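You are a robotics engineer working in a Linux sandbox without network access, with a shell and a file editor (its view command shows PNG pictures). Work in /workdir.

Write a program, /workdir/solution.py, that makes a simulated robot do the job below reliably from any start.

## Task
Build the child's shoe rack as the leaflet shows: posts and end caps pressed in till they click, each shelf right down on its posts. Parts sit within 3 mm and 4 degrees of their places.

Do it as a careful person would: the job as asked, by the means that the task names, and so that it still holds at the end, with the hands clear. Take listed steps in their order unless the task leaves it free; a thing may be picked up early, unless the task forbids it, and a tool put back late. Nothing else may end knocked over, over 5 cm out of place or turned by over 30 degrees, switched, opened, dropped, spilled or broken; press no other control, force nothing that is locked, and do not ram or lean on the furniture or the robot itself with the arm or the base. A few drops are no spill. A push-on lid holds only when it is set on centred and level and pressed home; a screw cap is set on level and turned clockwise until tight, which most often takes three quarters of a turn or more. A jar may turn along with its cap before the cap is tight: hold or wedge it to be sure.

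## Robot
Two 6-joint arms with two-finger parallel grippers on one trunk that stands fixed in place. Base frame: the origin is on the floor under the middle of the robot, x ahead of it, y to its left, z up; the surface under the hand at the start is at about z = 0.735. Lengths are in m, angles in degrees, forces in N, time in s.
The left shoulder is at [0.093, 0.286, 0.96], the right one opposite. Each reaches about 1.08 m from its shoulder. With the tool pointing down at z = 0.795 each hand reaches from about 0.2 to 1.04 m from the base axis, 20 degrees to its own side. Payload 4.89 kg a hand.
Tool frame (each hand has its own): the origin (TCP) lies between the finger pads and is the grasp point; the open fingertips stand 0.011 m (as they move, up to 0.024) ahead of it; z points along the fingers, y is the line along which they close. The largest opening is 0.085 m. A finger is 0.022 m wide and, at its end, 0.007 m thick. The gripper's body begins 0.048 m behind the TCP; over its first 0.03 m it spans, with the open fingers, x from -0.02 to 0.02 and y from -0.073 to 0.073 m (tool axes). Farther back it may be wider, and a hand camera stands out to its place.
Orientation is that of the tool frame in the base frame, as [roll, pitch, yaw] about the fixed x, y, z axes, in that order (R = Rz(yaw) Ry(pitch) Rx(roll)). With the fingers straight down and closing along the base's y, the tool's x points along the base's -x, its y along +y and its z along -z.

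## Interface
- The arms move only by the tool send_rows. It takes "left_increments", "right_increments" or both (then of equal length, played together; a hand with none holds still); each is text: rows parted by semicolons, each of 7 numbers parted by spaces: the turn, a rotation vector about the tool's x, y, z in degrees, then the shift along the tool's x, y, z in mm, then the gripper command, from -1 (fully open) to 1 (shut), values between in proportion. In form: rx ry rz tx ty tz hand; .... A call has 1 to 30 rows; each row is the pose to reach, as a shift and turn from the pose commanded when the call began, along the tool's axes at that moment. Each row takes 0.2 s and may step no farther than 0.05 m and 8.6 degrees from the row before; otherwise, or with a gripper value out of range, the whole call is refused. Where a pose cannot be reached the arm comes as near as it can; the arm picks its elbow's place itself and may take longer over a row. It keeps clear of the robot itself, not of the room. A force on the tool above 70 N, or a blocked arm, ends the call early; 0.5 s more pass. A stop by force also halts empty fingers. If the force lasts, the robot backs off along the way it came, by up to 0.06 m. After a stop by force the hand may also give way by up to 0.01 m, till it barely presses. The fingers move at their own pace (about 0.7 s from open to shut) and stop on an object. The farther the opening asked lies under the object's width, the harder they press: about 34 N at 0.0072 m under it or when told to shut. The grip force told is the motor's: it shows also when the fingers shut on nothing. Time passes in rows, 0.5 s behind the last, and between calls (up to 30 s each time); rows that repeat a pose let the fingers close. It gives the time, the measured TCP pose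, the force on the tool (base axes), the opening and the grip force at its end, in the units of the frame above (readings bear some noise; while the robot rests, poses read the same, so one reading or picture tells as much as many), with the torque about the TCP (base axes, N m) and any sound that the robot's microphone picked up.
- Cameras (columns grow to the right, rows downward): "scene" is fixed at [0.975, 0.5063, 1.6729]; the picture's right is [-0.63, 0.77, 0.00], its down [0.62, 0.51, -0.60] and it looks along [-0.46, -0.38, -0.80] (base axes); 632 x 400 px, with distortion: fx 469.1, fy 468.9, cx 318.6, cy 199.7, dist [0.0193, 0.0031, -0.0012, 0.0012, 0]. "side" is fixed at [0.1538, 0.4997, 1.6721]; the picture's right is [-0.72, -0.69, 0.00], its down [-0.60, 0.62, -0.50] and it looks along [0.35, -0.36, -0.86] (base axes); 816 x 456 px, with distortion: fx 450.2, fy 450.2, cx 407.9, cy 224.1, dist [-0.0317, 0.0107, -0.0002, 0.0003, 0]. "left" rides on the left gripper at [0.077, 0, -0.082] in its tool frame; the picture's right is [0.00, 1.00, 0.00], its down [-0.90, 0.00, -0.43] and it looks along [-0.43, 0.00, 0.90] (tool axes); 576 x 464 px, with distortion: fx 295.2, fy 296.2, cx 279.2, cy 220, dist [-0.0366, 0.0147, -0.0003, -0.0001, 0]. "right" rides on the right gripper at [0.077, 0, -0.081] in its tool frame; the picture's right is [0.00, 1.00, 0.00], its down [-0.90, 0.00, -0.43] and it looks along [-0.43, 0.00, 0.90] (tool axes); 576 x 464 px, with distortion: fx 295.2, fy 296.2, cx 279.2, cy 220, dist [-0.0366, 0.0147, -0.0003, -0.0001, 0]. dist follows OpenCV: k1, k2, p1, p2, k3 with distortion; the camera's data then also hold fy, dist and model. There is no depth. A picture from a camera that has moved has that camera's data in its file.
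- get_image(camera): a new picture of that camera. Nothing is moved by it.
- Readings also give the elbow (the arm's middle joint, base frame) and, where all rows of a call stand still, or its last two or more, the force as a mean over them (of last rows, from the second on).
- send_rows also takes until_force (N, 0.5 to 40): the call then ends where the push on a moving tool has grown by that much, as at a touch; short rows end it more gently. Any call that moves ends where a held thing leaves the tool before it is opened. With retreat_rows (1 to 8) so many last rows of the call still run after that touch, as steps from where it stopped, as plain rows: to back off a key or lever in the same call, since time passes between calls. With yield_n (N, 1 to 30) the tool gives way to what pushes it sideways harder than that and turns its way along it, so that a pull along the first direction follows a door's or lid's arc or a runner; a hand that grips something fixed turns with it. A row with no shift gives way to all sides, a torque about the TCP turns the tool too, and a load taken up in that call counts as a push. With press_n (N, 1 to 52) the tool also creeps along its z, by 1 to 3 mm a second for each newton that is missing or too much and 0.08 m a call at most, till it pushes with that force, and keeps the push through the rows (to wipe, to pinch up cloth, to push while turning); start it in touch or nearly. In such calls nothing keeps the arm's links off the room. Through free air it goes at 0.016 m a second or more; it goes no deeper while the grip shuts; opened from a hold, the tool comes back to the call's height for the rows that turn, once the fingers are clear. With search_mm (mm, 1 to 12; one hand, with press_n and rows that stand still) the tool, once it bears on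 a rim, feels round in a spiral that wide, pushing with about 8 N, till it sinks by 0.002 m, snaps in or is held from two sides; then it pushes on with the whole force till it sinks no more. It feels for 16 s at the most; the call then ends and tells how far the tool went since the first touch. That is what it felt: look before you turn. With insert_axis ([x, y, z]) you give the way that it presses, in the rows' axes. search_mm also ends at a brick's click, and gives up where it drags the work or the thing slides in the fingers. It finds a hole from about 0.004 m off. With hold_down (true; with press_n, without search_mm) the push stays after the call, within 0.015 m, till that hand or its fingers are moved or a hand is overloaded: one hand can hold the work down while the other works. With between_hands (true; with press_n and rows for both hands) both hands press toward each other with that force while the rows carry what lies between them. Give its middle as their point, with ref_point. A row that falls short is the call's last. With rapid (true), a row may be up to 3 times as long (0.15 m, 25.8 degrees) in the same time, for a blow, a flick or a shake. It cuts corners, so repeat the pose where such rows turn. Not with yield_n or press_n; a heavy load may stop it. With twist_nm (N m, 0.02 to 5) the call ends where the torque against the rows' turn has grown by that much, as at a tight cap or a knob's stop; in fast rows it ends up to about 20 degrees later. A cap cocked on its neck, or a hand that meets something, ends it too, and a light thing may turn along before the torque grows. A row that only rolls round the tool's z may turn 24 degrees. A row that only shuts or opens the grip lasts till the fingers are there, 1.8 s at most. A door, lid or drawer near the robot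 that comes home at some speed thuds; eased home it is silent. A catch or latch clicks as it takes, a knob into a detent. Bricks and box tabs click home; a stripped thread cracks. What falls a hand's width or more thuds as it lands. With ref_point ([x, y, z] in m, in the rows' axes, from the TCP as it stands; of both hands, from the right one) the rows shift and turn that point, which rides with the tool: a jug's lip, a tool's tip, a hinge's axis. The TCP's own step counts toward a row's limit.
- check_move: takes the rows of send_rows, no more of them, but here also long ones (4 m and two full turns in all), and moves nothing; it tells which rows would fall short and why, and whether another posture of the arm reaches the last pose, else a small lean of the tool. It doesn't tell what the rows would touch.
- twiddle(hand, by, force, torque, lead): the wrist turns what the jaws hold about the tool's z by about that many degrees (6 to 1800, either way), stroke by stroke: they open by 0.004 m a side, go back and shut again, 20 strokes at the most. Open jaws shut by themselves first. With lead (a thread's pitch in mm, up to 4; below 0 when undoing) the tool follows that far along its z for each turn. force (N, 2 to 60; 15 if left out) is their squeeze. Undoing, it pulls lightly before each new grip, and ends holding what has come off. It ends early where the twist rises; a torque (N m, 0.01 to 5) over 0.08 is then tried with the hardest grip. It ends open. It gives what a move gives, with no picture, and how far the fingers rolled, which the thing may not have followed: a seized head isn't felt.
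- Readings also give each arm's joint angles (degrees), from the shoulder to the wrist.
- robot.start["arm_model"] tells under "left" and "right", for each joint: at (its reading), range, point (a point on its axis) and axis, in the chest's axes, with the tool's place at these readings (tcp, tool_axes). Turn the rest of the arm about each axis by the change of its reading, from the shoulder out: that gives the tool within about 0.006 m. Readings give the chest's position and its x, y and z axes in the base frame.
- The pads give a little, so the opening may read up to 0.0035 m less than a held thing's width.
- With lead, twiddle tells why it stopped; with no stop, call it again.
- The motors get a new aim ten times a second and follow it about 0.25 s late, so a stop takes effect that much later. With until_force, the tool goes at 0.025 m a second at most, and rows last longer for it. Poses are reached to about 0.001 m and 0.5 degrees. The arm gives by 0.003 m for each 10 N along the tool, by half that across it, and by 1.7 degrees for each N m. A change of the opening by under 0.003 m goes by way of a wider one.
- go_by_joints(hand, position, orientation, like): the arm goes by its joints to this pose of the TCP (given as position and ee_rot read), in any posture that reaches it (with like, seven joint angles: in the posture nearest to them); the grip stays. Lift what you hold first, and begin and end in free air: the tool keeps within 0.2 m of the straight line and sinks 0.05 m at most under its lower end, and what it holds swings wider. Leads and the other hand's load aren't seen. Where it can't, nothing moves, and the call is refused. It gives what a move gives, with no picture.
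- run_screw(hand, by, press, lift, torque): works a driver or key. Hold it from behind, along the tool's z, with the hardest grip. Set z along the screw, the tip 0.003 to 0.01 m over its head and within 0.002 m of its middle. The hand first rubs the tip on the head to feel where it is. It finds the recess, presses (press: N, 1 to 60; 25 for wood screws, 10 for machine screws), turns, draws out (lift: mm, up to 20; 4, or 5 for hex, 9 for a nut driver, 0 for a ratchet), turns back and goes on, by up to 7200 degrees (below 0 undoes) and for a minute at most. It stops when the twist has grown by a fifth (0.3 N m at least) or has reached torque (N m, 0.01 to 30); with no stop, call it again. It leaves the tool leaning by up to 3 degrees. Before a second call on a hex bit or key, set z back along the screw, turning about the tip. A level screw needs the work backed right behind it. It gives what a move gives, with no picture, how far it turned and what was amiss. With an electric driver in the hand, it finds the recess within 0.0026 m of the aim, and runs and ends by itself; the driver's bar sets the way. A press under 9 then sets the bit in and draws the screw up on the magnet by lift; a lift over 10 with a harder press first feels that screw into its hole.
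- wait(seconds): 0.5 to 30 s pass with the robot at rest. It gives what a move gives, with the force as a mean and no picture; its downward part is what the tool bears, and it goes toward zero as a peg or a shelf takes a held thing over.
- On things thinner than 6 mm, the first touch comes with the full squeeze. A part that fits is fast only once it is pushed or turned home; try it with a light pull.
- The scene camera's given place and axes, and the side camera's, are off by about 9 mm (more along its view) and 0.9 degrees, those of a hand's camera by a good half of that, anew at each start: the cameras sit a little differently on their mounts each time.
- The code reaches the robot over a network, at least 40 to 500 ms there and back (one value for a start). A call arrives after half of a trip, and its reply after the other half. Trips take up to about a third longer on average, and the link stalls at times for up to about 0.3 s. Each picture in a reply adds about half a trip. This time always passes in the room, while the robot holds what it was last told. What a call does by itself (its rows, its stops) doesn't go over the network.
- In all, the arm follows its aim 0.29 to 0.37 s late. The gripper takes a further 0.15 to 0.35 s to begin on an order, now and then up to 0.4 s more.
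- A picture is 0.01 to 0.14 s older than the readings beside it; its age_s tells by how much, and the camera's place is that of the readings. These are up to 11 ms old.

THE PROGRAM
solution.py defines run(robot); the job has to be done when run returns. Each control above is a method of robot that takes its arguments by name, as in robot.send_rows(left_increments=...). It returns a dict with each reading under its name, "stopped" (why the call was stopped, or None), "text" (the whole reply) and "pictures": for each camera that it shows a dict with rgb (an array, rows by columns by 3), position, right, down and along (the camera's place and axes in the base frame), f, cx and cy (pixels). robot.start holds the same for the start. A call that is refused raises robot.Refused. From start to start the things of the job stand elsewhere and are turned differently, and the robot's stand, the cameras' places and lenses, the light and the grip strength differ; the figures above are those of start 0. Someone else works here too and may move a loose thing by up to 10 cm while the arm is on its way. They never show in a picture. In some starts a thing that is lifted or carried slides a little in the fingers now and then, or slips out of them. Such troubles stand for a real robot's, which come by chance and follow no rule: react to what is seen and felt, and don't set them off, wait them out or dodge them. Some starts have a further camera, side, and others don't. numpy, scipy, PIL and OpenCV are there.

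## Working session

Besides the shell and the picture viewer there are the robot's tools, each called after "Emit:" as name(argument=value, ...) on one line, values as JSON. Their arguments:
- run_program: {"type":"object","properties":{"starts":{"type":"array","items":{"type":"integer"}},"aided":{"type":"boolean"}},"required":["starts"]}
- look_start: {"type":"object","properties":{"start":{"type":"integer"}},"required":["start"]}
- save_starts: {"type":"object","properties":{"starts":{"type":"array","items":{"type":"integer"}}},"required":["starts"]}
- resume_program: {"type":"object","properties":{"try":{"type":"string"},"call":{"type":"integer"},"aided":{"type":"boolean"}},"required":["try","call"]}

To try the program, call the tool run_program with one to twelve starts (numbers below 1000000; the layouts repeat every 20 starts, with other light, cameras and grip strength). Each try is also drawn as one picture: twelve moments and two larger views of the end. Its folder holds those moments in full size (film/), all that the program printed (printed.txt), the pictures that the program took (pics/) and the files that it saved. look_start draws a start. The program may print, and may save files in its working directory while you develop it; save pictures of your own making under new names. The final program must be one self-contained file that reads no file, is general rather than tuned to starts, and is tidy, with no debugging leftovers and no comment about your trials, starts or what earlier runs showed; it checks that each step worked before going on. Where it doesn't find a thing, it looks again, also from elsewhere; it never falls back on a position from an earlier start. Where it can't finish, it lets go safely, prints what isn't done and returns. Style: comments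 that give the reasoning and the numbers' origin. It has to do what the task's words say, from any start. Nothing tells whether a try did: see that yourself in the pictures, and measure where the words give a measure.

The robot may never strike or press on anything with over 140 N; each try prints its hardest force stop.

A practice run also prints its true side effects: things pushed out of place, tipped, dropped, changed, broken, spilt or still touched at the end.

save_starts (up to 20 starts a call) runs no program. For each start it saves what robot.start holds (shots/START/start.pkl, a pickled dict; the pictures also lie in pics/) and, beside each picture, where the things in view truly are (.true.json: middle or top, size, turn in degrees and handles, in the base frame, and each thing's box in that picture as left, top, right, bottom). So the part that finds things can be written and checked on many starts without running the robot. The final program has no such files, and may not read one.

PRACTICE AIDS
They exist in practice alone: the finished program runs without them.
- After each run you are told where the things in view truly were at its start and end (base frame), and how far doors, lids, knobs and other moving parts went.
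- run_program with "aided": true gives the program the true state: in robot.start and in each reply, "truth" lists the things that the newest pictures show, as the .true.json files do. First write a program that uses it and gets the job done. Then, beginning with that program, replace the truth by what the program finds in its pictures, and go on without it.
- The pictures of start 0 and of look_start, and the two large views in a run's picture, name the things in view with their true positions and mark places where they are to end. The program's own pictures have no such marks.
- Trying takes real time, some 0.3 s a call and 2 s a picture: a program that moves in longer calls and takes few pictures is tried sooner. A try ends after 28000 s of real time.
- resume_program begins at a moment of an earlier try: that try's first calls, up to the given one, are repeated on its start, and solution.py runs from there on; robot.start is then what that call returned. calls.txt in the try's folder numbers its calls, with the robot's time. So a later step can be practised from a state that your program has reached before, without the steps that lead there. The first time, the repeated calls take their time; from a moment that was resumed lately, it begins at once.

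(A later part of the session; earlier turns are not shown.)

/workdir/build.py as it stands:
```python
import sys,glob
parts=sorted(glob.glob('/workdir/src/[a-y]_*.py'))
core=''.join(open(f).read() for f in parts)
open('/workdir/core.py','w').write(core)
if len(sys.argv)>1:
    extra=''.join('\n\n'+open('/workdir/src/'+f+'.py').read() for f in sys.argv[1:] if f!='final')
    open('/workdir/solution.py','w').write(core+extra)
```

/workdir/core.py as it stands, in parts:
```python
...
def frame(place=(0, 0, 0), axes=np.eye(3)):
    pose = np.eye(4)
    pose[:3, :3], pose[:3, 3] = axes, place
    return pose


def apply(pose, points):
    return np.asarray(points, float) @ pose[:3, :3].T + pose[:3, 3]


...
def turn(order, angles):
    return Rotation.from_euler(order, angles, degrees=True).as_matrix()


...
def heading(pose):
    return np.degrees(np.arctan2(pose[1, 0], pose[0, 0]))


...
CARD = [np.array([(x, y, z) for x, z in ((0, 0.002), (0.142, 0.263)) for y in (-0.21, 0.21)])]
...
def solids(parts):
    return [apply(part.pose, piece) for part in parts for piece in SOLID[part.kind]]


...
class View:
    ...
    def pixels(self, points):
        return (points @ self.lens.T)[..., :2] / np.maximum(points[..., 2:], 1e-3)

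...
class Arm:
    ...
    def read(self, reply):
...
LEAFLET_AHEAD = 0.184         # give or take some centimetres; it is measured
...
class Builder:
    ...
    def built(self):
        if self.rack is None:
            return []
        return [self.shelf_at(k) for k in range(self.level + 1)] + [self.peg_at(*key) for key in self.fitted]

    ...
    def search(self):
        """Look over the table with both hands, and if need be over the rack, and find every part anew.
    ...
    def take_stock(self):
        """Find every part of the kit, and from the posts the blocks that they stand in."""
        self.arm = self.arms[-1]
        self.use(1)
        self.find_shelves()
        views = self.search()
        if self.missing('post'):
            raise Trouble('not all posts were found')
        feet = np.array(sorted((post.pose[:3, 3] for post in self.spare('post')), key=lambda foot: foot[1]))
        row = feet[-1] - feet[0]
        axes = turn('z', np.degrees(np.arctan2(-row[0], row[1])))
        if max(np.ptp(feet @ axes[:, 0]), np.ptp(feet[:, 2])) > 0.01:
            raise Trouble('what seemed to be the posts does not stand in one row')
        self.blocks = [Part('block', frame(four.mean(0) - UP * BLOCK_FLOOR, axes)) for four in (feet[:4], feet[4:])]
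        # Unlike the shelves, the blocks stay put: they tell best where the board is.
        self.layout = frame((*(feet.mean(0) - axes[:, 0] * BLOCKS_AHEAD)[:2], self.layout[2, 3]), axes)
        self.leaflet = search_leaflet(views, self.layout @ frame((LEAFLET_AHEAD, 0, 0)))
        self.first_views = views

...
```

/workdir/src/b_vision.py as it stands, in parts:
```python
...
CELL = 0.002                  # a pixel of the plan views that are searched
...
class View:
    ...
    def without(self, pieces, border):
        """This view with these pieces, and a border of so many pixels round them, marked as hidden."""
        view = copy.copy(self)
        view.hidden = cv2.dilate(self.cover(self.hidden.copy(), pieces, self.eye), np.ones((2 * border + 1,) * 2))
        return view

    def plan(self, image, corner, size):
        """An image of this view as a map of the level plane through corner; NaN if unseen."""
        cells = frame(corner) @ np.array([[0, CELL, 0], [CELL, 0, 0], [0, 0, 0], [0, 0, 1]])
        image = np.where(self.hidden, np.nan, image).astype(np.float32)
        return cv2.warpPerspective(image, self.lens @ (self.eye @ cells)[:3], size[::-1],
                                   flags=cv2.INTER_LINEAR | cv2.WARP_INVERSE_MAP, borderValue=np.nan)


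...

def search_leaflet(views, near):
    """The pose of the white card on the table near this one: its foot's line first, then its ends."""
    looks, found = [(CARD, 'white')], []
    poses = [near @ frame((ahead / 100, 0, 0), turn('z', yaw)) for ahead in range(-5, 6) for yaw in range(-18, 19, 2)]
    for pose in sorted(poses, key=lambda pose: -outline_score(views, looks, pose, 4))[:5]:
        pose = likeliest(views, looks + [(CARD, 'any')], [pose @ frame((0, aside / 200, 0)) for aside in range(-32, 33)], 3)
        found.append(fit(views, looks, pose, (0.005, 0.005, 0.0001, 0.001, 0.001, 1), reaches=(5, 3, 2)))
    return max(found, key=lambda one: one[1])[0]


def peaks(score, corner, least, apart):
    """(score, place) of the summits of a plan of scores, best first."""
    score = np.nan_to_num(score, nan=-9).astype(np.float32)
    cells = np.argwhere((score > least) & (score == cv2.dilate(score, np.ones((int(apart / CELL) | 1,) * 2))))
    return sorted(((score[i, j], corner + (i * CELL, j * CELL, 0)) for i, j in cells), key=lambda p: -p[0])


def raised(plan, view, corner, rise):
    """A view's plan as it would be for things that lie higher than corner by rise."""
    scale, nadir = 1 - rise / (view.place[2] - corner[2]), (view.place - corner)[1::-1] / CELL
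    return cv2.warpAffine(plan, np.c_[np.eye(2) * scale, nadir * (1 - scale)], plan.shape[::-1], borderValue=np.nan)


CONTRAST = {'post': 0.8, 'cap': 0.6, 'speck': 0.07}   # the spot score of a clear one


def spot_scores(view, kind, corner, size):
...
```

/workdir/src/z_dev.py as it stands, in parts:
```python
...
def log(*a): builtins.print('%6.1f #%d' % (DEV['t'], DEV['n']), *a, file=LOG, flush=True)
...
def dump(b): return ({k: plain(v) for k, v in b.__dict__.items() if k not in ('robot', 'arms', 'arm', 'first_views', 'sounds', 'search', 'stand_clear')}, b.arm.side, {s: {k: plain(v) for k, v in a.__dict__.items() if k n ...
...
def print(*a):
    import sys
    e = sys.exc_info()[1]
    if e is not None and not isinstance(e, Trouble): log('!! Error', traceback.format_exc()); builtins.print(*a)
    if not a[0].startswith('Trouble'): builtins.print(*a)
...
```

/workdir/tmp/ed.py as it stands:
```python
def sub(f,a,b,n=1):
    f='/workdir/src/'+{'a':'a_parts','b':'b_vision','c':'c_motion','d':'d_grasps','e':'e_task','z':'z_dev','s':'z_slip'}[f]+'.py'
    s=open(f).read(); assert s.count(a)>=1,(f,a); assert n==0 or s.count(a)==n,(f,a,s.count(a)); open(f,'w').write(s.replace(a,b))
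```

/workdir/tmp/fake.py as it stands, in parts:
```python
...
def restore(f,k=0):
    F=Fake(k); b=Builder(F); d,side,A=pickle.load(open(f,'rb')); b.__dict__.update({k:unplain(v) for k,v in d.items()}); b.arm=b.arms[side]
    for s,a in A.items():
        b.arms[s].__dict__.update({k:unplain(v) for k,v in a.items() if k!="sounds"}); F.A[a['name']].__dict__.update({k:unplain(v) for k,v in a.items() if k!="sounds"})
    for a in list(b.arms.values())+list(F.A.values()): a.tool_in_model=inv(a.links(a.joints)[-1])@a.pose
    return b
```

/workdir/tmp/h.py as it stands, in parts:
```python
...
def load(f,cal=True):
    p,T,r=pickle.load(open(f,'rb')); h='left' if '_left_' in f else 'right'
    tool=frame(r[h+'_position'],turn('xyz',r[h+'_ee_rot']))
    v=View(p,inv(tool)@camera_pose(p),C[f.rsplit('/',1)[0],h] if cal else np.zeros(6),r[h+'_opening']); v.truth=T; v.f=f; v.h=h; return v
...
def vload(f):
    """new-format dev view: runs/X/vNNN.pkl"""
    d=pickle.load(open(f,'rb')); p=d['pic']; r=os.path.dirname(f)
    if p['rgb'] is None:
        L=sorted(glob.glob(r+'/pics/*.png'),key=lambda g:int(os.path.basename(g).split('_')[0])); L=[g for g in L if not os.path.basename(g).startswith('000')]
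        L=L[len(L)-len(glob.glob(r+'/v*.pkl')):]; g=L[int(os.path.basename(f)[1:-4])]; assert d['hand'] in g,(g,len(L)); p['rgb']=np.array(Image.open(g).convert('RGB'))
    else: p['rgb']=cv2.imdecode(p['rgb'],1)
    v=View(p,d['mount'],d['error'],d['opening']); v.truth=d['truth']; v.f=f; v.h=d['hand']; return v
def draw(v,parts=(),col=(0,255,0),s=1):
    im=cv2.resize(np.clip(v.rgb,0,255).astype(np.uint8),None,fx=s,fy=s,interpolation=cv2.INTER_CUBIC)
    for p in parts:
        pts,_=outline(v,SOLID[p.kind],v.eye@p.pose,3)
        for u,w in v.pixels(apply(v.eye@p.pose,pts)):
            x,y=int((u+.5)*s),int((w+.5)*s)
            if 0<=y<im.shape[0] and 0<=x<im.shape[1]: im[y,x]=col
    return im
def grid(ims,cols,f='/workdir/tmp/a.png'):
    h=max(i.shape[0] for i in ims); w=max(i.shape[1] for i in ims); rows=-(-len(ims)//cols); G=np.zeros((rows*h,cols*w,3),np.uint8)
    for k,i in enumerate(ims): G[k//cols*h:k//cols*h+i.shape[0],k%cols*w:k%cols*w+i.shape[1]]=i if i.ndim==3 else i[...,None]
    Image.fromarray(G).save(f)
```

```bash
cd /workdir && cat > tmp/t62.py <<'E'
from fake import *
b=restore('runs/043_start68/s405.pkl'); ims=[]
for k in (124,183,120,118):
    v=vload('runs/043_start68/v%03d.pkl'%k); im=draw(v,[p for p in b.loose if p.kind=='cap'])
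    P=v.pixels(apply(v.eye@b.leaflet,CARD[0]))[[0,1,3,2]].astype(np.int32); cv2.polylines(im,[P],True,(255,0,255)); ims.append(im)
    print(k,v.h,v.tool[:3,3]*1e3,Rotation.from_matrix(v.tool[:3,:3]@np.diag([-1.,1,-1])).as_euler('xyz',degrees=True))
grid(ims,2); print(b.leaflet[:3,3],b.layout[:3,3])
E
tmp/r tmp/t62.py
```

```text
124 left [610.14 250.29 953.02] [-0.23 -5.    0.01]
183 left [629.55 251.94 952.01] [ 0.34 -4.86  0.03]
120 left [ 591.35  116.42 1148.2 ] [-0.06 24.87 -0.  ]
118 right [ 392.15 -264.91 1150.53] [-0.09 24.88 -0.13]
[ 0.66 -0.01  0.74] [0.5  0.04 0.74]
```

View /workdir/tmp/a.png

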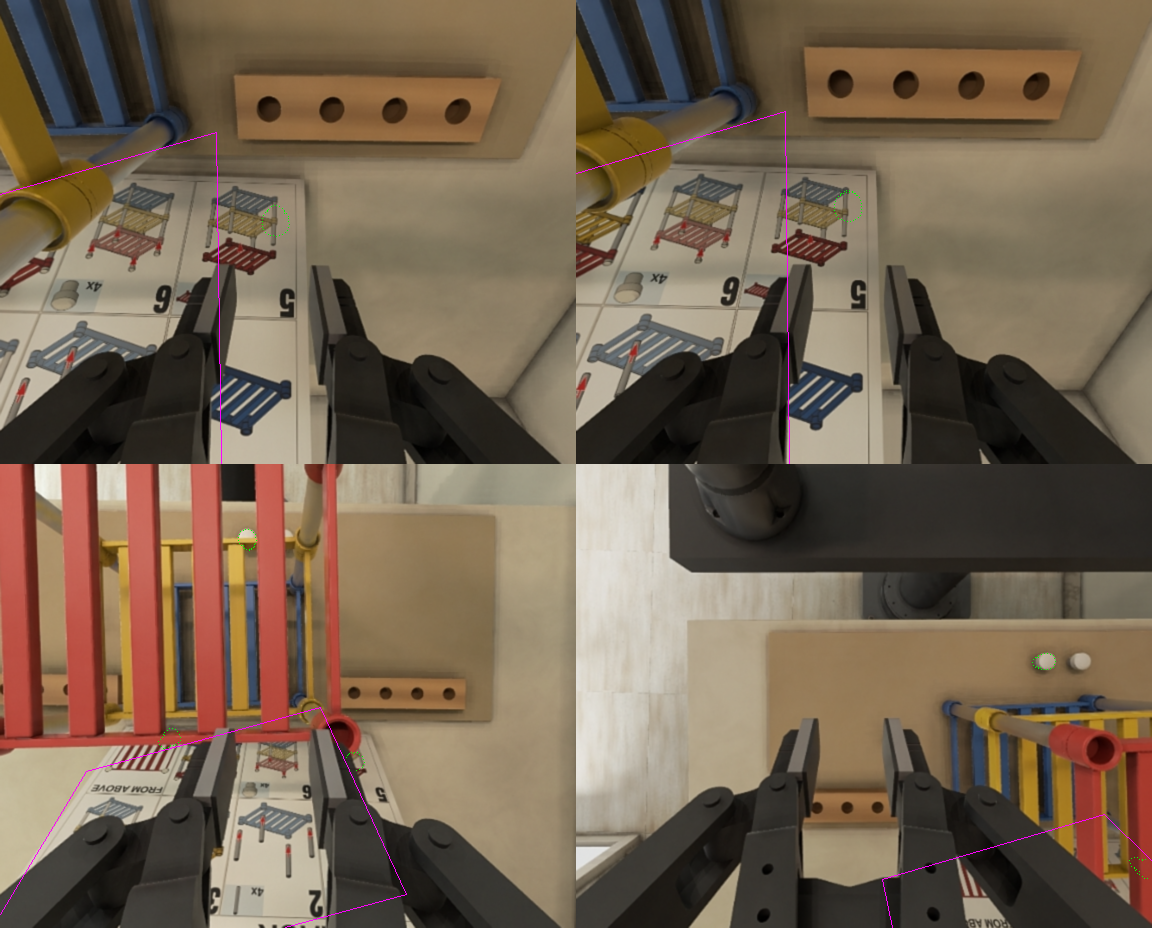

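```bash
cd /workdir && cat > tmp/t63.py <<'E'
from fake import *
import re
for f in sorted(glob.glob('runs/0[2-4]*/log.txt')):
    m=re.search(r'#(\d+)   leaflet \[(.*)\] (\S+)',open(f).read())
    if not m: continue
    r=os.path.dirname(f); T=None
    for g in sorted(glob.glob(r+'/v0[01]*.pkl')):
        for t in pickle.load(open(g,'rb'))['truth'] or []:
            if 'leaf' in t['name'] or 'instr' in t['name']: T=t
    S=[s for s in sorted(glob.glob(r+'/s*.pkl'),key=lambda s:int(os.path.basename(s)[1:-4])) if int(os.path.basename(s)[1:-4])>=int(m[1])]
    if not S: continue
    d=pickle.load(open(S[0],'rb'))[0]; L=d['leaflet']
    if T is None: print(r[5:],m[2],m[3],'no truth'); continue
    print(r[5:],m[2],m[3],'| truth',(apply(inv(d['layout']),T['centre'])*1e3).round(),T['yaw'],'| in mine',(apply(inv(L),T['centre'])*1e3).round()[:2],'dyaw %.1f'%((T['yaw']-heading(L)+45)%90-45))
print(T)
E
tmp/r tmp/t63.py
```

```text
021_start10 174.4 107.2 0.0 | truth [270. 106. 133.] -90.0 | in mine [96. -1.] dyaw -0.0
021_start12 195.5 -15.7 1.5 | truth [291. -14. 133.] -89.0 | in mine [95. -0.] dyaw -0.5
021_start14 189.6 -67.4 10.0 no truth
021_start18 176.8  48.9 1.9 no truth
021_start2 186.  -59.2 -7.5 no truth
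021_start4 190.1 -61.  13.9 no truth
022_start14 189.4 -67.5 10.0 no truth
026_start10 174.2 107.  -0.0 | truth [270. 106. 133.] -90.0 | in mine [96. -1.] dyaw 0.0
026_start12 195.3 -15.5 1.5 | truth [290. -14. 133.] -89.0 | in mine [95. -1.] dyaw -0.5
026_start18 176.4  48.9 1.9 no truth
026_start19 158.6  19.5 -5.1 | truth [254.  11. 133.] -95.0 | in mine [96. -0.] dyaw 0.1
026_start2 185.8 -59.2 -7.5 no truth
026_start4  192.2 -136.4 13.9 no truth
027_start21 183.6  65.9 5.4 | truth [279.  75. 133.] -85.0 | in mine [95.  0.] dyaw -0.4
027_start23 169.  -51.5 -0.9 no truth
027_start27 147.4 -86.2 0.1 | truth [242. -87. 133.] -90.0 | in mine [94. -0.] dyaw -0.1
027_start29 192.6   8.7 -13.3 | truth [282. -25. 133.] -103.0 | in mine [ 95. -12.] dyaw 0.3
027_start30 174.7 106.9 0.2 | truth [270. 107. 133.] -90.0 | in mine [96. -0.] dyaw -0.2
027_start31 192.3  79.5 -13.7 | truth [285.  57. 133.] -104.0 | in mine [96. -0.] dyaw -0.3
030_start22 192.6 -10.3 -7.7 no truth
030_start24 190.5 -60.1 13.8 no truth
030_start25 166.3  53.8 1.8 no truth
030_start26 186.4 -65.7 8.5 | truth [281. -50. 133.] -81.0 | in mine [96. -0.] dyaw 0.5
030_start28 167.2  25.1 13.9 | truth [236.  30. 133.] -91.0 | in mine [ 68. -12.] dyaw -14.9
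030_start32 196.7 -15.9 1.4 | truth [290. -14. 133.] -89.0 | in mine [93. -0.] dyaw -0.4
036_start24 190.3 -60.5 13.8 no truth
036_start30 174.9 107.  0.1 | truth [270. 107. 133.] -90.0 | in mine [95. -0.] dyaw -0.1
036_start33 168.6 -63.3 -6.4 | truth [263. -74. 133.] -96.0 | in mine [95.  0.] dyaw 0.4
036_start35 172.9 -54.4 -2.7 no truth
036_start38 176.4  48.9 1.9 no truth
036_start39 159.   19.8 -5.0 | truth [253.  10. 133.] -95.0 | in mine [95. -1.] dyaw -0.0
042_start24 190.4 -60.1 13.8 no truth
042_start42 192.5 -10.5 -7.5 no truth
042_start43 168.8 -51.5 -0.9 no truth
042_start55 173.  -54.4 -2.6 no truth
042_start58 176.4  48.6 2.1 no truth
042_start59 158.7  19.3 -5.3 | truth [254.  12. 133.] -95.0 | in mine [96.  2.] dyaw 0.3
043_start66 186.9 -65.4 8.5 | truth [281. -50. 133.] -81.0 | in mine [95. -1.] dyaw 0.5
043_start67 146.9 -86.2 0.2 no truth
043_start68 157.2 -46.6 15.9 | truth [236.  30. 133.] -91.0 | in mine [97. 52.] dyaw -16.9
043_start69 197.8  29.8 -13.5 | truth [283. -24. 133.] -103.0 | in mine [ 95. -32.] dyaw 0.5
043_start71 192.3  80.1 -13.6 | truth [286.  58. 133.] -104.0 | in mine [96.  0.] dyaw -0.4
043_start73 175.1  -2.4 -6.4 | truth [263. -74. 133.] -96.0 | in mine [ 96. -62.] dyaw 0.4
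{'name': 'rack leaflet', 'centre': [0.815, -0.082, 0.868], 'size': [0.42, 0.193, 0.265], 'yaw': -96.0, 'tilt': 0, 'foot_top_z': [0.735, 1.0]}
```

```bash
cd /workdir && cat > tmp/t64.py <<'E'
from fake import *
run='runs/'+sys.argv[1]; ks=eval(sys.argv[2]); ims=[]
for g in sorted(glob.glob(run+'/v*.pkl'))[:60]:
    for t in pickle.load(open(g,'rb'))['truth'] or []:
        if 'leaf' in t['name']: T=t
L=frame((*T['centre'][:2],.735),turn('z',T['yaw']+90))@frame((-.095,0,0))
for k in ks:
    v=vload(run+'/v%03d.pkl'%k); im=draw(v)
    P=v.pixels(apply(v.eye@L,CARD[0]))[[0,1,3,2]].astype(np.int32)
    for p in P: cv2.circle(im,tuple(p),5,(255,0,255))
    cv2.putText(im,str(k),(2,20),0,.7,(0,255,0)); ims.append(cv2.resize(im,None,fx=.55,fy=.55,interpolation=cv2.INTER_AREA))
grid(ims,4)
E
grep -m1 found runs/043_start68/log.txt; tmp/r tmp/t64.py 043_start68 "range(0,27)[-16:]"
```

```text
  80.5 #54   found p24 cpu 14 missing 0 0
```

View /workdir/tmp/a.png

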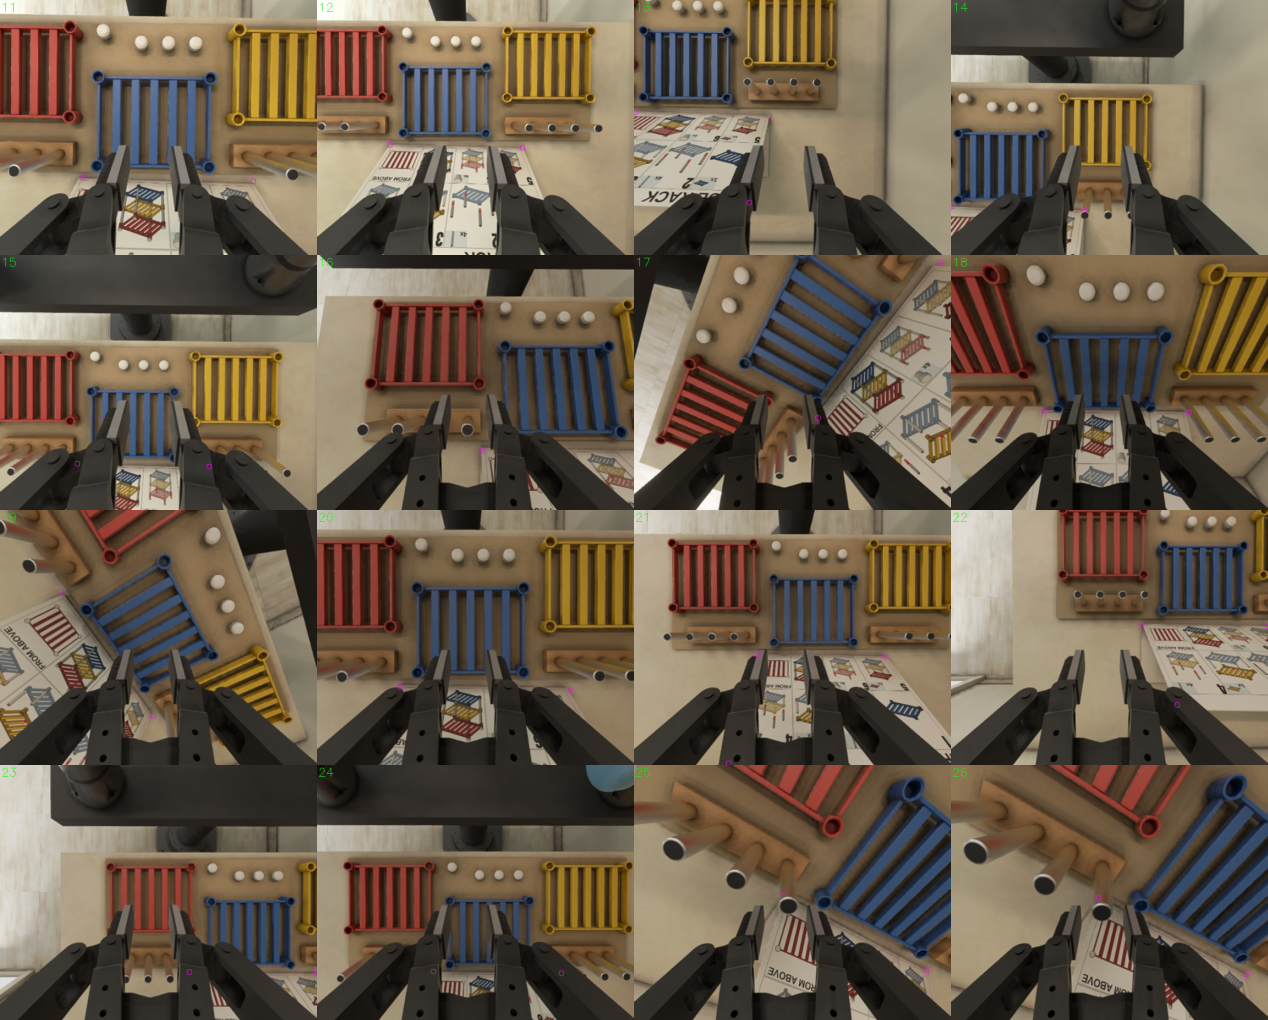

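```bash
cd /workdir && cat > tmp/e71.py <<'E'
from ed import sub
sub('b','''    def plan(self, image, corner, size):
        """An image of this view as a map of the level plane through corner; NaN if unseen."""
        cells = frame(corner) @ np.array''','''    def plan(self, image, corner, size, axes=np.eye(3)):
        """An image of this view as a map of the plane through corner along axes; NaN if unseen."""
        cells = frame(corner, axes) @ np.array''')
s=open('/workdir/src/b_vision.py').read()
i=s.index('def search_leaflet'); j=s.index('def peaks')
s=s[:i]+'''def search_leaflet(views, near):
    """The pose of the leaflet, which stands near this one.

    Its edge hardly shows against the table, but its print does. Only on the card's true
    plane do all views agree on that print, and it reaches across the card's whole width.
    """
    inks = [np.log(view.rgb.min(-1) + 8) for view in views]
    inks = [np.clip(cv2.GaussianBlur(ink, (0, 0), 2) - cv2.GaussianBlur(ink, (0, 0), 6), -0.1, 0.1) for ink in inks]

    def agreement(pose):
        """For each strip of the plane, 0.004 wide, from 0.36 to the right to as far to the left."""
        plans = np.array([view.plan(ink, apply(pose, (0, -0.36, 0)), (70, 181), pose[:3, :3] @ turn('y', -61.5) * 2)
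                          for view, ink in zip(views, inks)])
        count = np.isfinite(plans).sum(0)
        return np.sum((np.nansum(plans, 0) ** 2 - np.nansum(plans ** 2, 0)) / np.maximum(count, 1), 0)

    pose = near
    for steps, ahead, yaw in ((range(-8, 9), 0.008, 2.5), (range(-3, 4), 0.002, 0.6)):
        pose = max((pose @ frame((i * ahead, 0, 0), turn('z', j * yaw)) for i in steps for j in steps),
                   key=lambda pose: agreement(pose).sum())
    printed = agreement(pose)
    covered = np.convolve(np.clip(printed / np.percentile(printed, 70), 0, 1), np.ones(101), 'same')
    return pose @ frame((0, 0.004 * np.flatnonzero(covered > covered.max() - 1).mean() - 0.36, 0))


'''+s[j:]
open('/workdir/src/b_vision.py','w').write(s)
E
tmp/r tmp/e71.py; python3 build.py
cat > tmp/t65.py <<'E'
from fake import *
import re
TR={}
for k in range(20):
    for f in glob.glob('shots/%d/**/*.true.json'%k,recursive=True):
        J=json.load(open(f)); J=J['things'] if isinstance(J,dict) else J
        for t in J:
            if 'leaf' in t['name']: TR[k]=t
print(sorted(TR))
for f in sorted(sum([glob.glob('runs/%s*/log.txt'%a) for a in sys.argv[1:]],[])):
    txt=open(f).read(); m=re.search(r'#(\d+)   leaflet \[(.*)\] (\S+)',txt)
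    if not m: continue
    r=os.path.dirname(f); T=TR.get(int(r.split('start')[1])%20)
    k1=int(re.findall(r'found p(\d+)',txt[:m.start()])[-1])
    S=[s for s in sorted(glob.glob(r+'/s*.pkl'),key=lambda s:int(os.path.basename(s)[1:-4])) if int(os.path.basename(s)[1:-4])>=int(m[1])]
    if not S or not os.path.exists(r+'/pics'): continue
    b=restore(S[0]); V=[]
    for k in range(k1,0,-1):
        v=vload(r+'/v%03d.pkl'%k)
        if pickle.load(open(v.f,'rb'))['error'].any(): V.append(v)
    t=time.time(); L=search_leaflet([v.without(solids(b.built()+b.loose+b.blocks),2) for v in V],b.layout@frame((LEAFLET_AHEAD,0,0))); t=time.time()-t
    print(r[5:],len(V),'%.1fs'%t,((inv(b.layout)@L)[:2,3]*1e3).round(),round(heading(L),1),'old',m[2],m[3], T and ('| err',(apply(inv(L),T['centre'])*1e3-(95,0,0)).round()[:2],round((T['yaw']-heading(L)+45)%90-45,1)))
E
tmp/r tmp/t65.py 043 042 030
```

```text
[9]
030_start22 8 1.5s [182. -59.] -7.5 old 192.6 -10.3 -7.7 None
030_start24 8 1.4s [172.   9.] 13.7 old 190.5 -60.1 13.8 None
030_start25 8 1.4s [164.  66.] 1.8 old 166.3  53.8 1.8 None
030_start26 8 1.4s [184. -58.] 8.2 old 186.4 -65.7 8.5 None
030_start28 8 1.3s [139.  32.] -1.7 old 167.2  25.1 13.9 None
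030_start32 8 1.4s [192. -12.] 1.2 old 196.7 -15.9 1.4 None
042_start24 8 1.5s [173.   5.] 13.7 old 190.4 -60.1 13.8 None
042_start42 8 1.5s [182. -57.] -7.5 old 192.5 -10.5 -7.5 None
042_start43 8 1.5s [166. -46.] -1.0 old 168.8 -51.5 -0.9 None
042_start55 8 1.4s [171. -54.] -3.2 old 173.  -54.4 -2.6 None
042_start58 8 1.3s [174.  64.] 2.0 old 176.4  48.6 2.1 None
042_start59 8 1.3s [157.  32.] -5.3 old 158.7  19.3 -5.3 None
043_start66 8 1.4s [184. -63.] 8.3 old 186.9 -65.4 8.5 None
043_start67 8 1.4s [146. -78.] 0.2 old 146.9 -86.2 0.2 None
043_start68 8 1.3s [141.  42.] -1.9 old 157.2 -46.6 15.9 None
043_start69 8 1.3s [183. -27.] -13.8 old 197.8  29.8 -13.5 ('| err', array([ 1., 26.]), np.float64(0.8))
043_start71 8 1.3s [189.  75.] -13.0 old 192.3  80.1 -13.6 None
043_start73 8 1.4s [167. -61.] -6.9 old 175.1  -2.4 -6.4 None
```

```bash
cd /workdir && cat > tmp/t66.py <<'E'
from fake import *
TR={}
for r in sorted(glob.glob('runs/0*_start*')):
    k=int(r.split('start')[1])%20
    if k in TR: continue
    for g in sorted(glob.glob(r+'/v*.pkl'))[:200]:
        d=pickle.load(open(g,'rb'))
        for t in (d.get('truth') if isinstance(d,dict) else None) or []:
            if 'leaf' in t['name']: TR[k]=t
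        if k in TR: break
print(sorted(TR)); pickle.dump(TR,open('tmp/leaf.pkl','wb'))
E
tmp/r tmp/t66.py; python3 - <<'E'
s=open('/workdir/tmp/t65.py').read()
s=s[:s.index('TR={}')]+"TR=pickle.load(open('tmp/leaf.pkl','rb'))\n"+s[s.index('for f in sorted(sum'):]
s=s.replace("round((T['yaw']-heading(L)+45)%90-45,1)","'%.1f'%((T['yaw']-heading(L)+45)%90-45)").replace("(apply(inv(L),T['centre'])*1e3-(95,0,0)).round()[:2]","(apply(inv(L),T['centre'])*1e3-(95,0,0)).round()[:2].tolist()")
open('/workdir/tmp/t65.py','w').write(s)
E
tmp/r tmp/t65.py 043 042 036 030 027 026
```

```text
[0, 1, 2, 3, 4, 5, 6, 7, 8, 9, 10, 11, 12, 13, 14, 15, 18, 19]
026_start10 8 1.5s [172. 106.] 0.1 old 174.2 107.  -0.0 ('| err', [3.0, -0.0], '-0.1')
026_start12 8 1.6s [194.   0.] 1.4 old 195.3 -15.5 1.5 ('| err', [1.0, -16.0], '-0.4')
026_start18 8 1.6s [174.  58.] 1.9 old 176.4  48.9 1.9 ('| err', [2.0, -9.0], '0.1')
026_start19 8 1.6s [157.  28.] -5.3 old 158.6  19.5 -5.1 ('| err', [3.0, -8.0], '0.3')
026_start2 8 1.6s [185. -50.] -8.0 old 185.8 -59.2 -7.5 ('| err', [1.0, -8.0], '1.0')
026_start4 8 1.6s [172. -59.] 13.7 old  192.2 -136.4 13.9 ('| err', [0.0, -81.0], '0.3')
027_start21 8 1.6s [181.  69.] 5.5 old 183.6  65.9 5.4 ('| err', [2.0, -4.0], '-0.5')
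027_start23 8 1.5s [166. -58.] -0.8 old 169.  -51.5 -0.9 ('| err', [3.0, 6.0], '-0.2')
027_start27 8 1.5s [144. -78.] 0.0 old 147.4 -86.2 0.1 ('| err', [3.0, -9.0], '-0.0')
027_start29 8 1.5s [184. -15.] -13.1 old 192.6   8.7 -13.3 ('| err', [3.0, 12.0], '0.1')
027_start30 8 1.5s [172. 106.] 0.1 old 174.7 106.9 0.2 ('| err', [3.0, -0.0], '-0.1')
027_start31 8 1.6s [172.   7.] -13.7 old 192.3  79.5 -13.7 ('| err', [3.0, 75.0], '-0.3')
030_start22 8 1.4s [182. -59.] -7.5 old 192.6 -10.3 -7.7 ('| err', [4.0, 1.0], '0.5')
030_start24 8 1.4s [172.   9.] 13.7 old 190.5 -60.1 13.8 ('| err', [2.0, -72.0], '0.3')
030_start25 8 1.5s [164.  66.] 1.8 old 166.3  53.8 1.8 ('| err', [2.0, -11.0], '0.2')
030_start26 8 1.4s [184. -58.] 8.2 old 186.4 -65.7 8.5 ('| err', [3.0, -8.0], '0.8')
030_start28 8 1.5s [139.  32.] -1.7 old 167.2  25.1 13.9 ('| err', [1.0, 1.0], '0.7')
030_start32 8 1.4s [192. -12.] 1.2 old 196.7 -15.9 1.4 ('| err', [3.0, -4.0], '-0.2')
036_start24 8 1.5s [173.   5.] 13.7 old 190.3 -60.5 13.8 ('| err', [2.0, -69.0], '0.3')
036_start30 8 1.4s [172. 108.] 0.2 old 174.9 107.  0.1 ('| err', [3.0, -2.0], '-0.2')
036_start33 8 1.5s [169. -56.] -6.9 old 168.6 -63.3 -6.4 ('| err', [-0.0, -7.0], '0.9')
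036_start35 8 1.4s [171. -46.] -3.2 old 172.9 -54.4 -2.7 ('| err', [2.0, -8.0], '0.2')
036_start38 8 1.5s [175.  36.] 1.2 old 176.4  48.9 1.9 ('| err', [2.0, 13.0], '0.8')
036_start39 8 1.4s [158.  22.] -5.1 old 159.   19.8 -5.0 ('| err', [1.0, -2.0], '0.1')
042_start24 8 1.3s [173.   5.] 13.7 old 190.4 -60.1 13.8 ('| err', [2.0, -69.0], '0.3')
042_start42 8 1.3s [182. -57.] -7.5 old 192.5 -10.5 -7.5 ('| err', [3.0, -1.0], '0.5')
042_start43 8 1.4s [166. -46.] -1.0 old 168.8 -51.5 -0.9 ('| err', [3.0, -6.0], '-0.0')
042_start55 8 1.4s [171. -54.] -3.2 old 173.  -54.4 -2.6 ('| err', [2.0, -0.0], '0.2')
042_start58 8 1.4s [174.  64.] 2.0 old 176.4  48.6 2.1 ('| err', [2.0, -16.0], '-0.0')
042_start59 8 1.4s [157.  32.] -5.3 old 158.7  19.3 -5.3 ('| err', [3.0, -10.0], '0.3')
043_start66 8 1.4s [184. -63.] 8.3 old 186.9 -65.4 8.5 ('| err', [2.0, -2.0], '0.7')
043_start67 8 1.4s [146. -78.] 0.2 old 146.9 -86.2 0.2 ('| err', [1.0, -9.0], '-0.2')
043_start68 8 1.5s [141.  42.] -1.9 old 157.2 -46.6 15.9 ('| err', [0.0, -9.0], '0.9')
043_start69 8 1.4s [183. -27.] -13.8 old 197.8  29.8 -13.5 ('| err', [1.0, 26.0], '0.8')
043_start71 8 1.4s [189.  75.] -13.0 old 192.3  80.1 -13.6 ('| err', [3.0, 5.0], '-1.0')
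043_start73 8 1.4s [167. -61.] -6.9 old 175.1  -2.4 -6.4 ('| err', [3.0, -1.0], '0.9')
```

```bash
cd /workdir && cat > tmp/t67.py <<'E'
from fake import *
import re,warnings; warnings.simplefilter('ignore')
TR=pickle.load(open('tmp/leaf.pkl','rb')); D={}
for f in sorted(sum([glob.glob('runs/%s*/log.txt'%a) for a in sys.argv[1:]],[])):
    txt=open(f).read(); m=re.search(r'#(\d+)   leaflet \[(.*)\] (\S+)',txt)
    if not m: continue
    r=os.path.dirname(f); T=TR.get(int(r.split('start')[1])%20)
    k1=int(re.findall(r'found p(\d+)',txt[:m.start()])[-1])
    S=[s for s in sorted(glob.glob(r+'/s*.pkl'),key=lambda s:int(os.path.basename(s)[1:-4])) if int(os.path.basename(s)[1:-4])>=int(m[1])]
    if not S or not T: continue
    b=restore(S[0]); V=[]
    for k in range(k1,0,-1):
        if pickle.load(open(r+'/v%03d.pkl'%k,'rb'))['error'].any(): V.append(vload(r+'/v%03d.pkl'%k))
    V=[v.without(solids(b.built()+b.loose+b.blocks),2) for v in V]
    L=frame((*T['centre'][:2],.736),turn('z',T['yaw']+90))@frame((-.097,0,0))
    inks = [np.log(view.rgb.min(-1) + 8) for view in V]
    inks = [np.clip(cv2.GaussianBlur(ink, (0, 0), 2) - cv2.GaussianBlur(ink, (0, 0), 6), -0.1, 0.1) for ink in inks]
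    D[r[5:]]=np.array([view.plan(ink, apply(L, (0, -0.36, 0)), (70, 181), L[:3, :3] @ turn('y', -61.5) * 2) for view, ink in zip(V, inks)])
pickle.dump(D,open('tmp/plans.pkl','wb')); ims=[]
for n in ('027_start31','042_start24','043_start69','043_start68','042_start58','043_start73'):
    P=D[n]; a=np.nanmean(P,0); c=np.nanmin(abs(P),0)
    for x in (a*1200+128,c*2500):
        im=np.dstack([np.nan_to_num(x).clip(0,255)]*3).astype(np.uint8); im[np.isnan(x)]=(120,0,0); im[-3:,[38,142]]=(0,255,0); ims.append(cv2.resize(im,None,fx=2,fy=2))
grid(ims,2)
E
tmp/r tmp/t67.py 043 042 036 030 027 026
```

```text
(no output)
```

View /workdir/tmp/a.png

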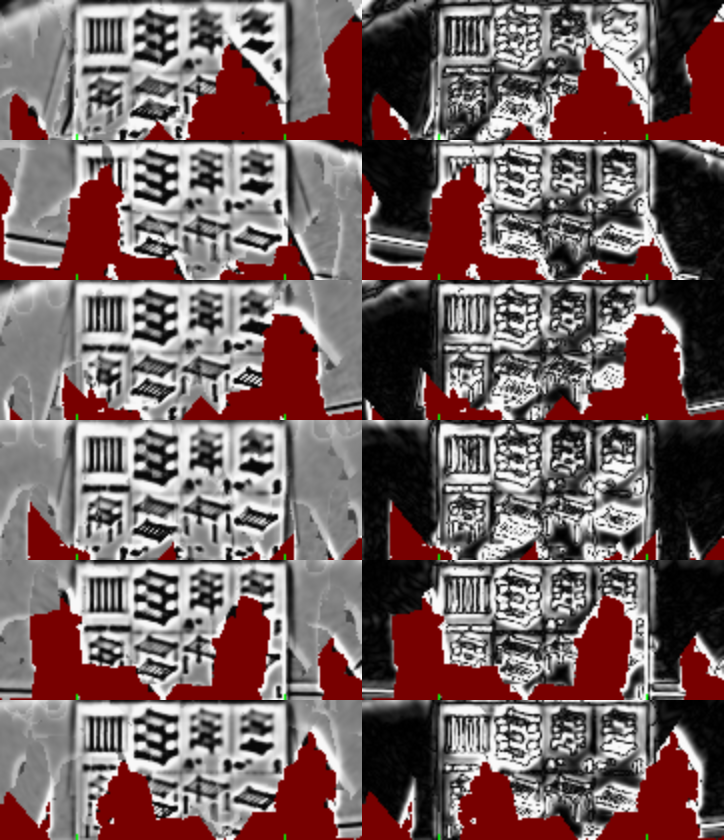

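```bash
cd /workdir && cat > tmp/e72.py <<'E'
s=open('/workdir/src/b_vision.py').read()
i=s.index('def search_leaflet'); j=s.index('def peaks')
s=s[:i]+'''def search_leaflet(views, near):
    """The pose of the leaflet, which stands near this one.

    Its edge hardly shows against the table, but its print does. Only on the card's true
    plane do all views agree on that print, and it reaches across the card's whole width.
    """
    inks = [np.log(view.rgb.min(-1) + 8) for view in views]
    inks = [np.clip(cv2.GaussianBlur(ink, (0, 0), 2) - cv2.GaussianBlur(ink, (0, 0), 6), -0.1, 0.1) for ink in inks]

    def maps(pose):
        """Each view's map of the card's plane, up to 0.36 to either side, in cells of twice the size."""
        corner, axes = apply(pose, (0, -0.36, 0)), pose[:3, :3] @ turn('y', -61.5) * 2
        return np.array([view.plan(ink, corner, (70, 181), axes) for view, ink in zip(views, inks)])

    def agreement(pose):
        plans = maps(pose)
        return np.sum((np.nansum(plans, 0) ** 2 - np.nansum(plans ** 2, 0)) / np.isfinite(plans).sum(0).clip(1))

    pose = near
    for steps, ahead, yaw in ((range(-8, 9), 0.008, 2.5), (range(-3, 4), 0.002, 0.6)):
        pose = max((pose @ frame((i * ahead, 0, 0), turn('z', j * yaw)) for i in steps for j in steps), key=agreement)
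    printed = np.nansum(np.sign(np.fmin.reduce(abs(maps(pose))) - 0.015), 0)   # the table varies by less
    return pose @ frame((0, 2 * CELL * np.convolve(printed, np.ones(107), 'same').argmax() - 0.36, 0))


'''+s[j:]
open('/workdir/src/b_vision.py','w').write(s)
from ed import sub
sub('e','''        self.leaflet = search_leaflet(views, self.layout @ frame((LEAFLET_AHEAD, 0, 0)))
''','''        kit = solids(self.built() + self.loose + self.blocks)
        self.leaflet = search_leaflet([view.without(kit, 8) for view in views], self.layout @ frame((LEAFLET_AHEAD, 0, 0)))
''')
E
tmp/r tmp/e72.py; python3 build.py; sed -i 's/b.blocks),2) for v in V/b.blocks),8) for v in V/' tmp/t65.py; tmp/r tmp/t65.py 043 042 036 030 027 026 021| awk '{print $1,$(NF-2),$(NF-1),$NF}' | paste - - -
```

```text
021_start10 [3.0, -10.0], '-0.1')	021_start12 [3.0, -8.0], '-0.3')	021_start14 [1.0, -9.0], '-0.4')
021_start18 [3.0, -7.0], '0.1')	021_start2 [3.0, -6.0], '1.0')	021_start4 [3.0, -7.0], '0.3')
026_start10 [3.0, -10.0], '-0.1')	026_start12 [3.0, -8.0], '-0.4')	026_start18 [2.0, -7.0], '0.1')
026_start19 [3.0, -8.0], '0.3')	026_start2 [3.0, -6.0], '1.0')	026_start4 [0.0, -13.0], '0.3')
027_start21 [2.0, -11.0], '-0.5')	027_start23 [3.0, 8.0], '-0.2')	027_start27 [3.0, -7.0], '-0.0')
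027_start29 [3.0, -4.0], '0.1')	027_start30 [3.0, 6.0], '-0.1')	027_start31 [3.0, -5.0], '-0.3')
030_start22 [4.0, 5.0], '0.5')	030_start24 [2.0, -14.0], '0.3')	030_start25 [2.0, -8.0], '0.8')
030_start26 [3.0, -6.0], '0.8')	030_start28 [1.0, -7.0], '0.7')	030_start32 [3.0, -12.0], '-0.2')
036_start24 [2.0, -15.0], '0.3')	036_start30 [3.0, -6.0], '-0.2')	036_start33 [2.0, 5.0], '0.9')
036_start35 [4.0, 6.0], '0.2')	036_start38 [2.0, -8.0], '0.2')	036_start39 [3.0, -5.0], '-0.5')
042_start24 [2.0, -15.0], '0.3')	042_start42 [3.0, -7.0], '0.5')	042_start43 [4.0, -7.0], '0.6')
042_start55 [4.0, -7.0], '-0.4')	042_start58 [2.0, -12.0], '-0.0')	042_start59 [3.0, -6.0], '0.3')
043_start66 [2.0, -6.0], '0.7')	043_start67 [1.0, 5.0], '-0.2')	043_start68 [2.0, -8.0], '0.3')
043_start69 [1.0, -3.0], '0.2')	043_start71 [2.0, 6.0], '-0.4')	043_start73 [3.0, -3.0], '0.9')
```

```bash
cd /workdir && for w in 111 115; do sed -i -E "s/np.ones\(1[01][0-9]\), 'same'/np.ones($w), 'same'/" src/b_vision.py; python3 build.py; tmp/r tmp/t65.py 043 042 036 | awk '{print $(NF-1)}' | tr -d '],' | tr '\n' ' '; echo; done
```

```text
-3.0 -2.0 -3.0 -2.0 -4.0 -1.0 -3.0 -11.0 -3.0 -3.0 -4.0 2.0 -2.0 -3.0 -0.0 -3.0 -2.0 -3.0 
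1.0 -10.0 -7.0 -10.0 4.0 3.0 1.0 -7.0 -11.0 -7.0 4.0 6.0 -6.0 -7.0 4.0 -11.0 2.0 -7.0 
```

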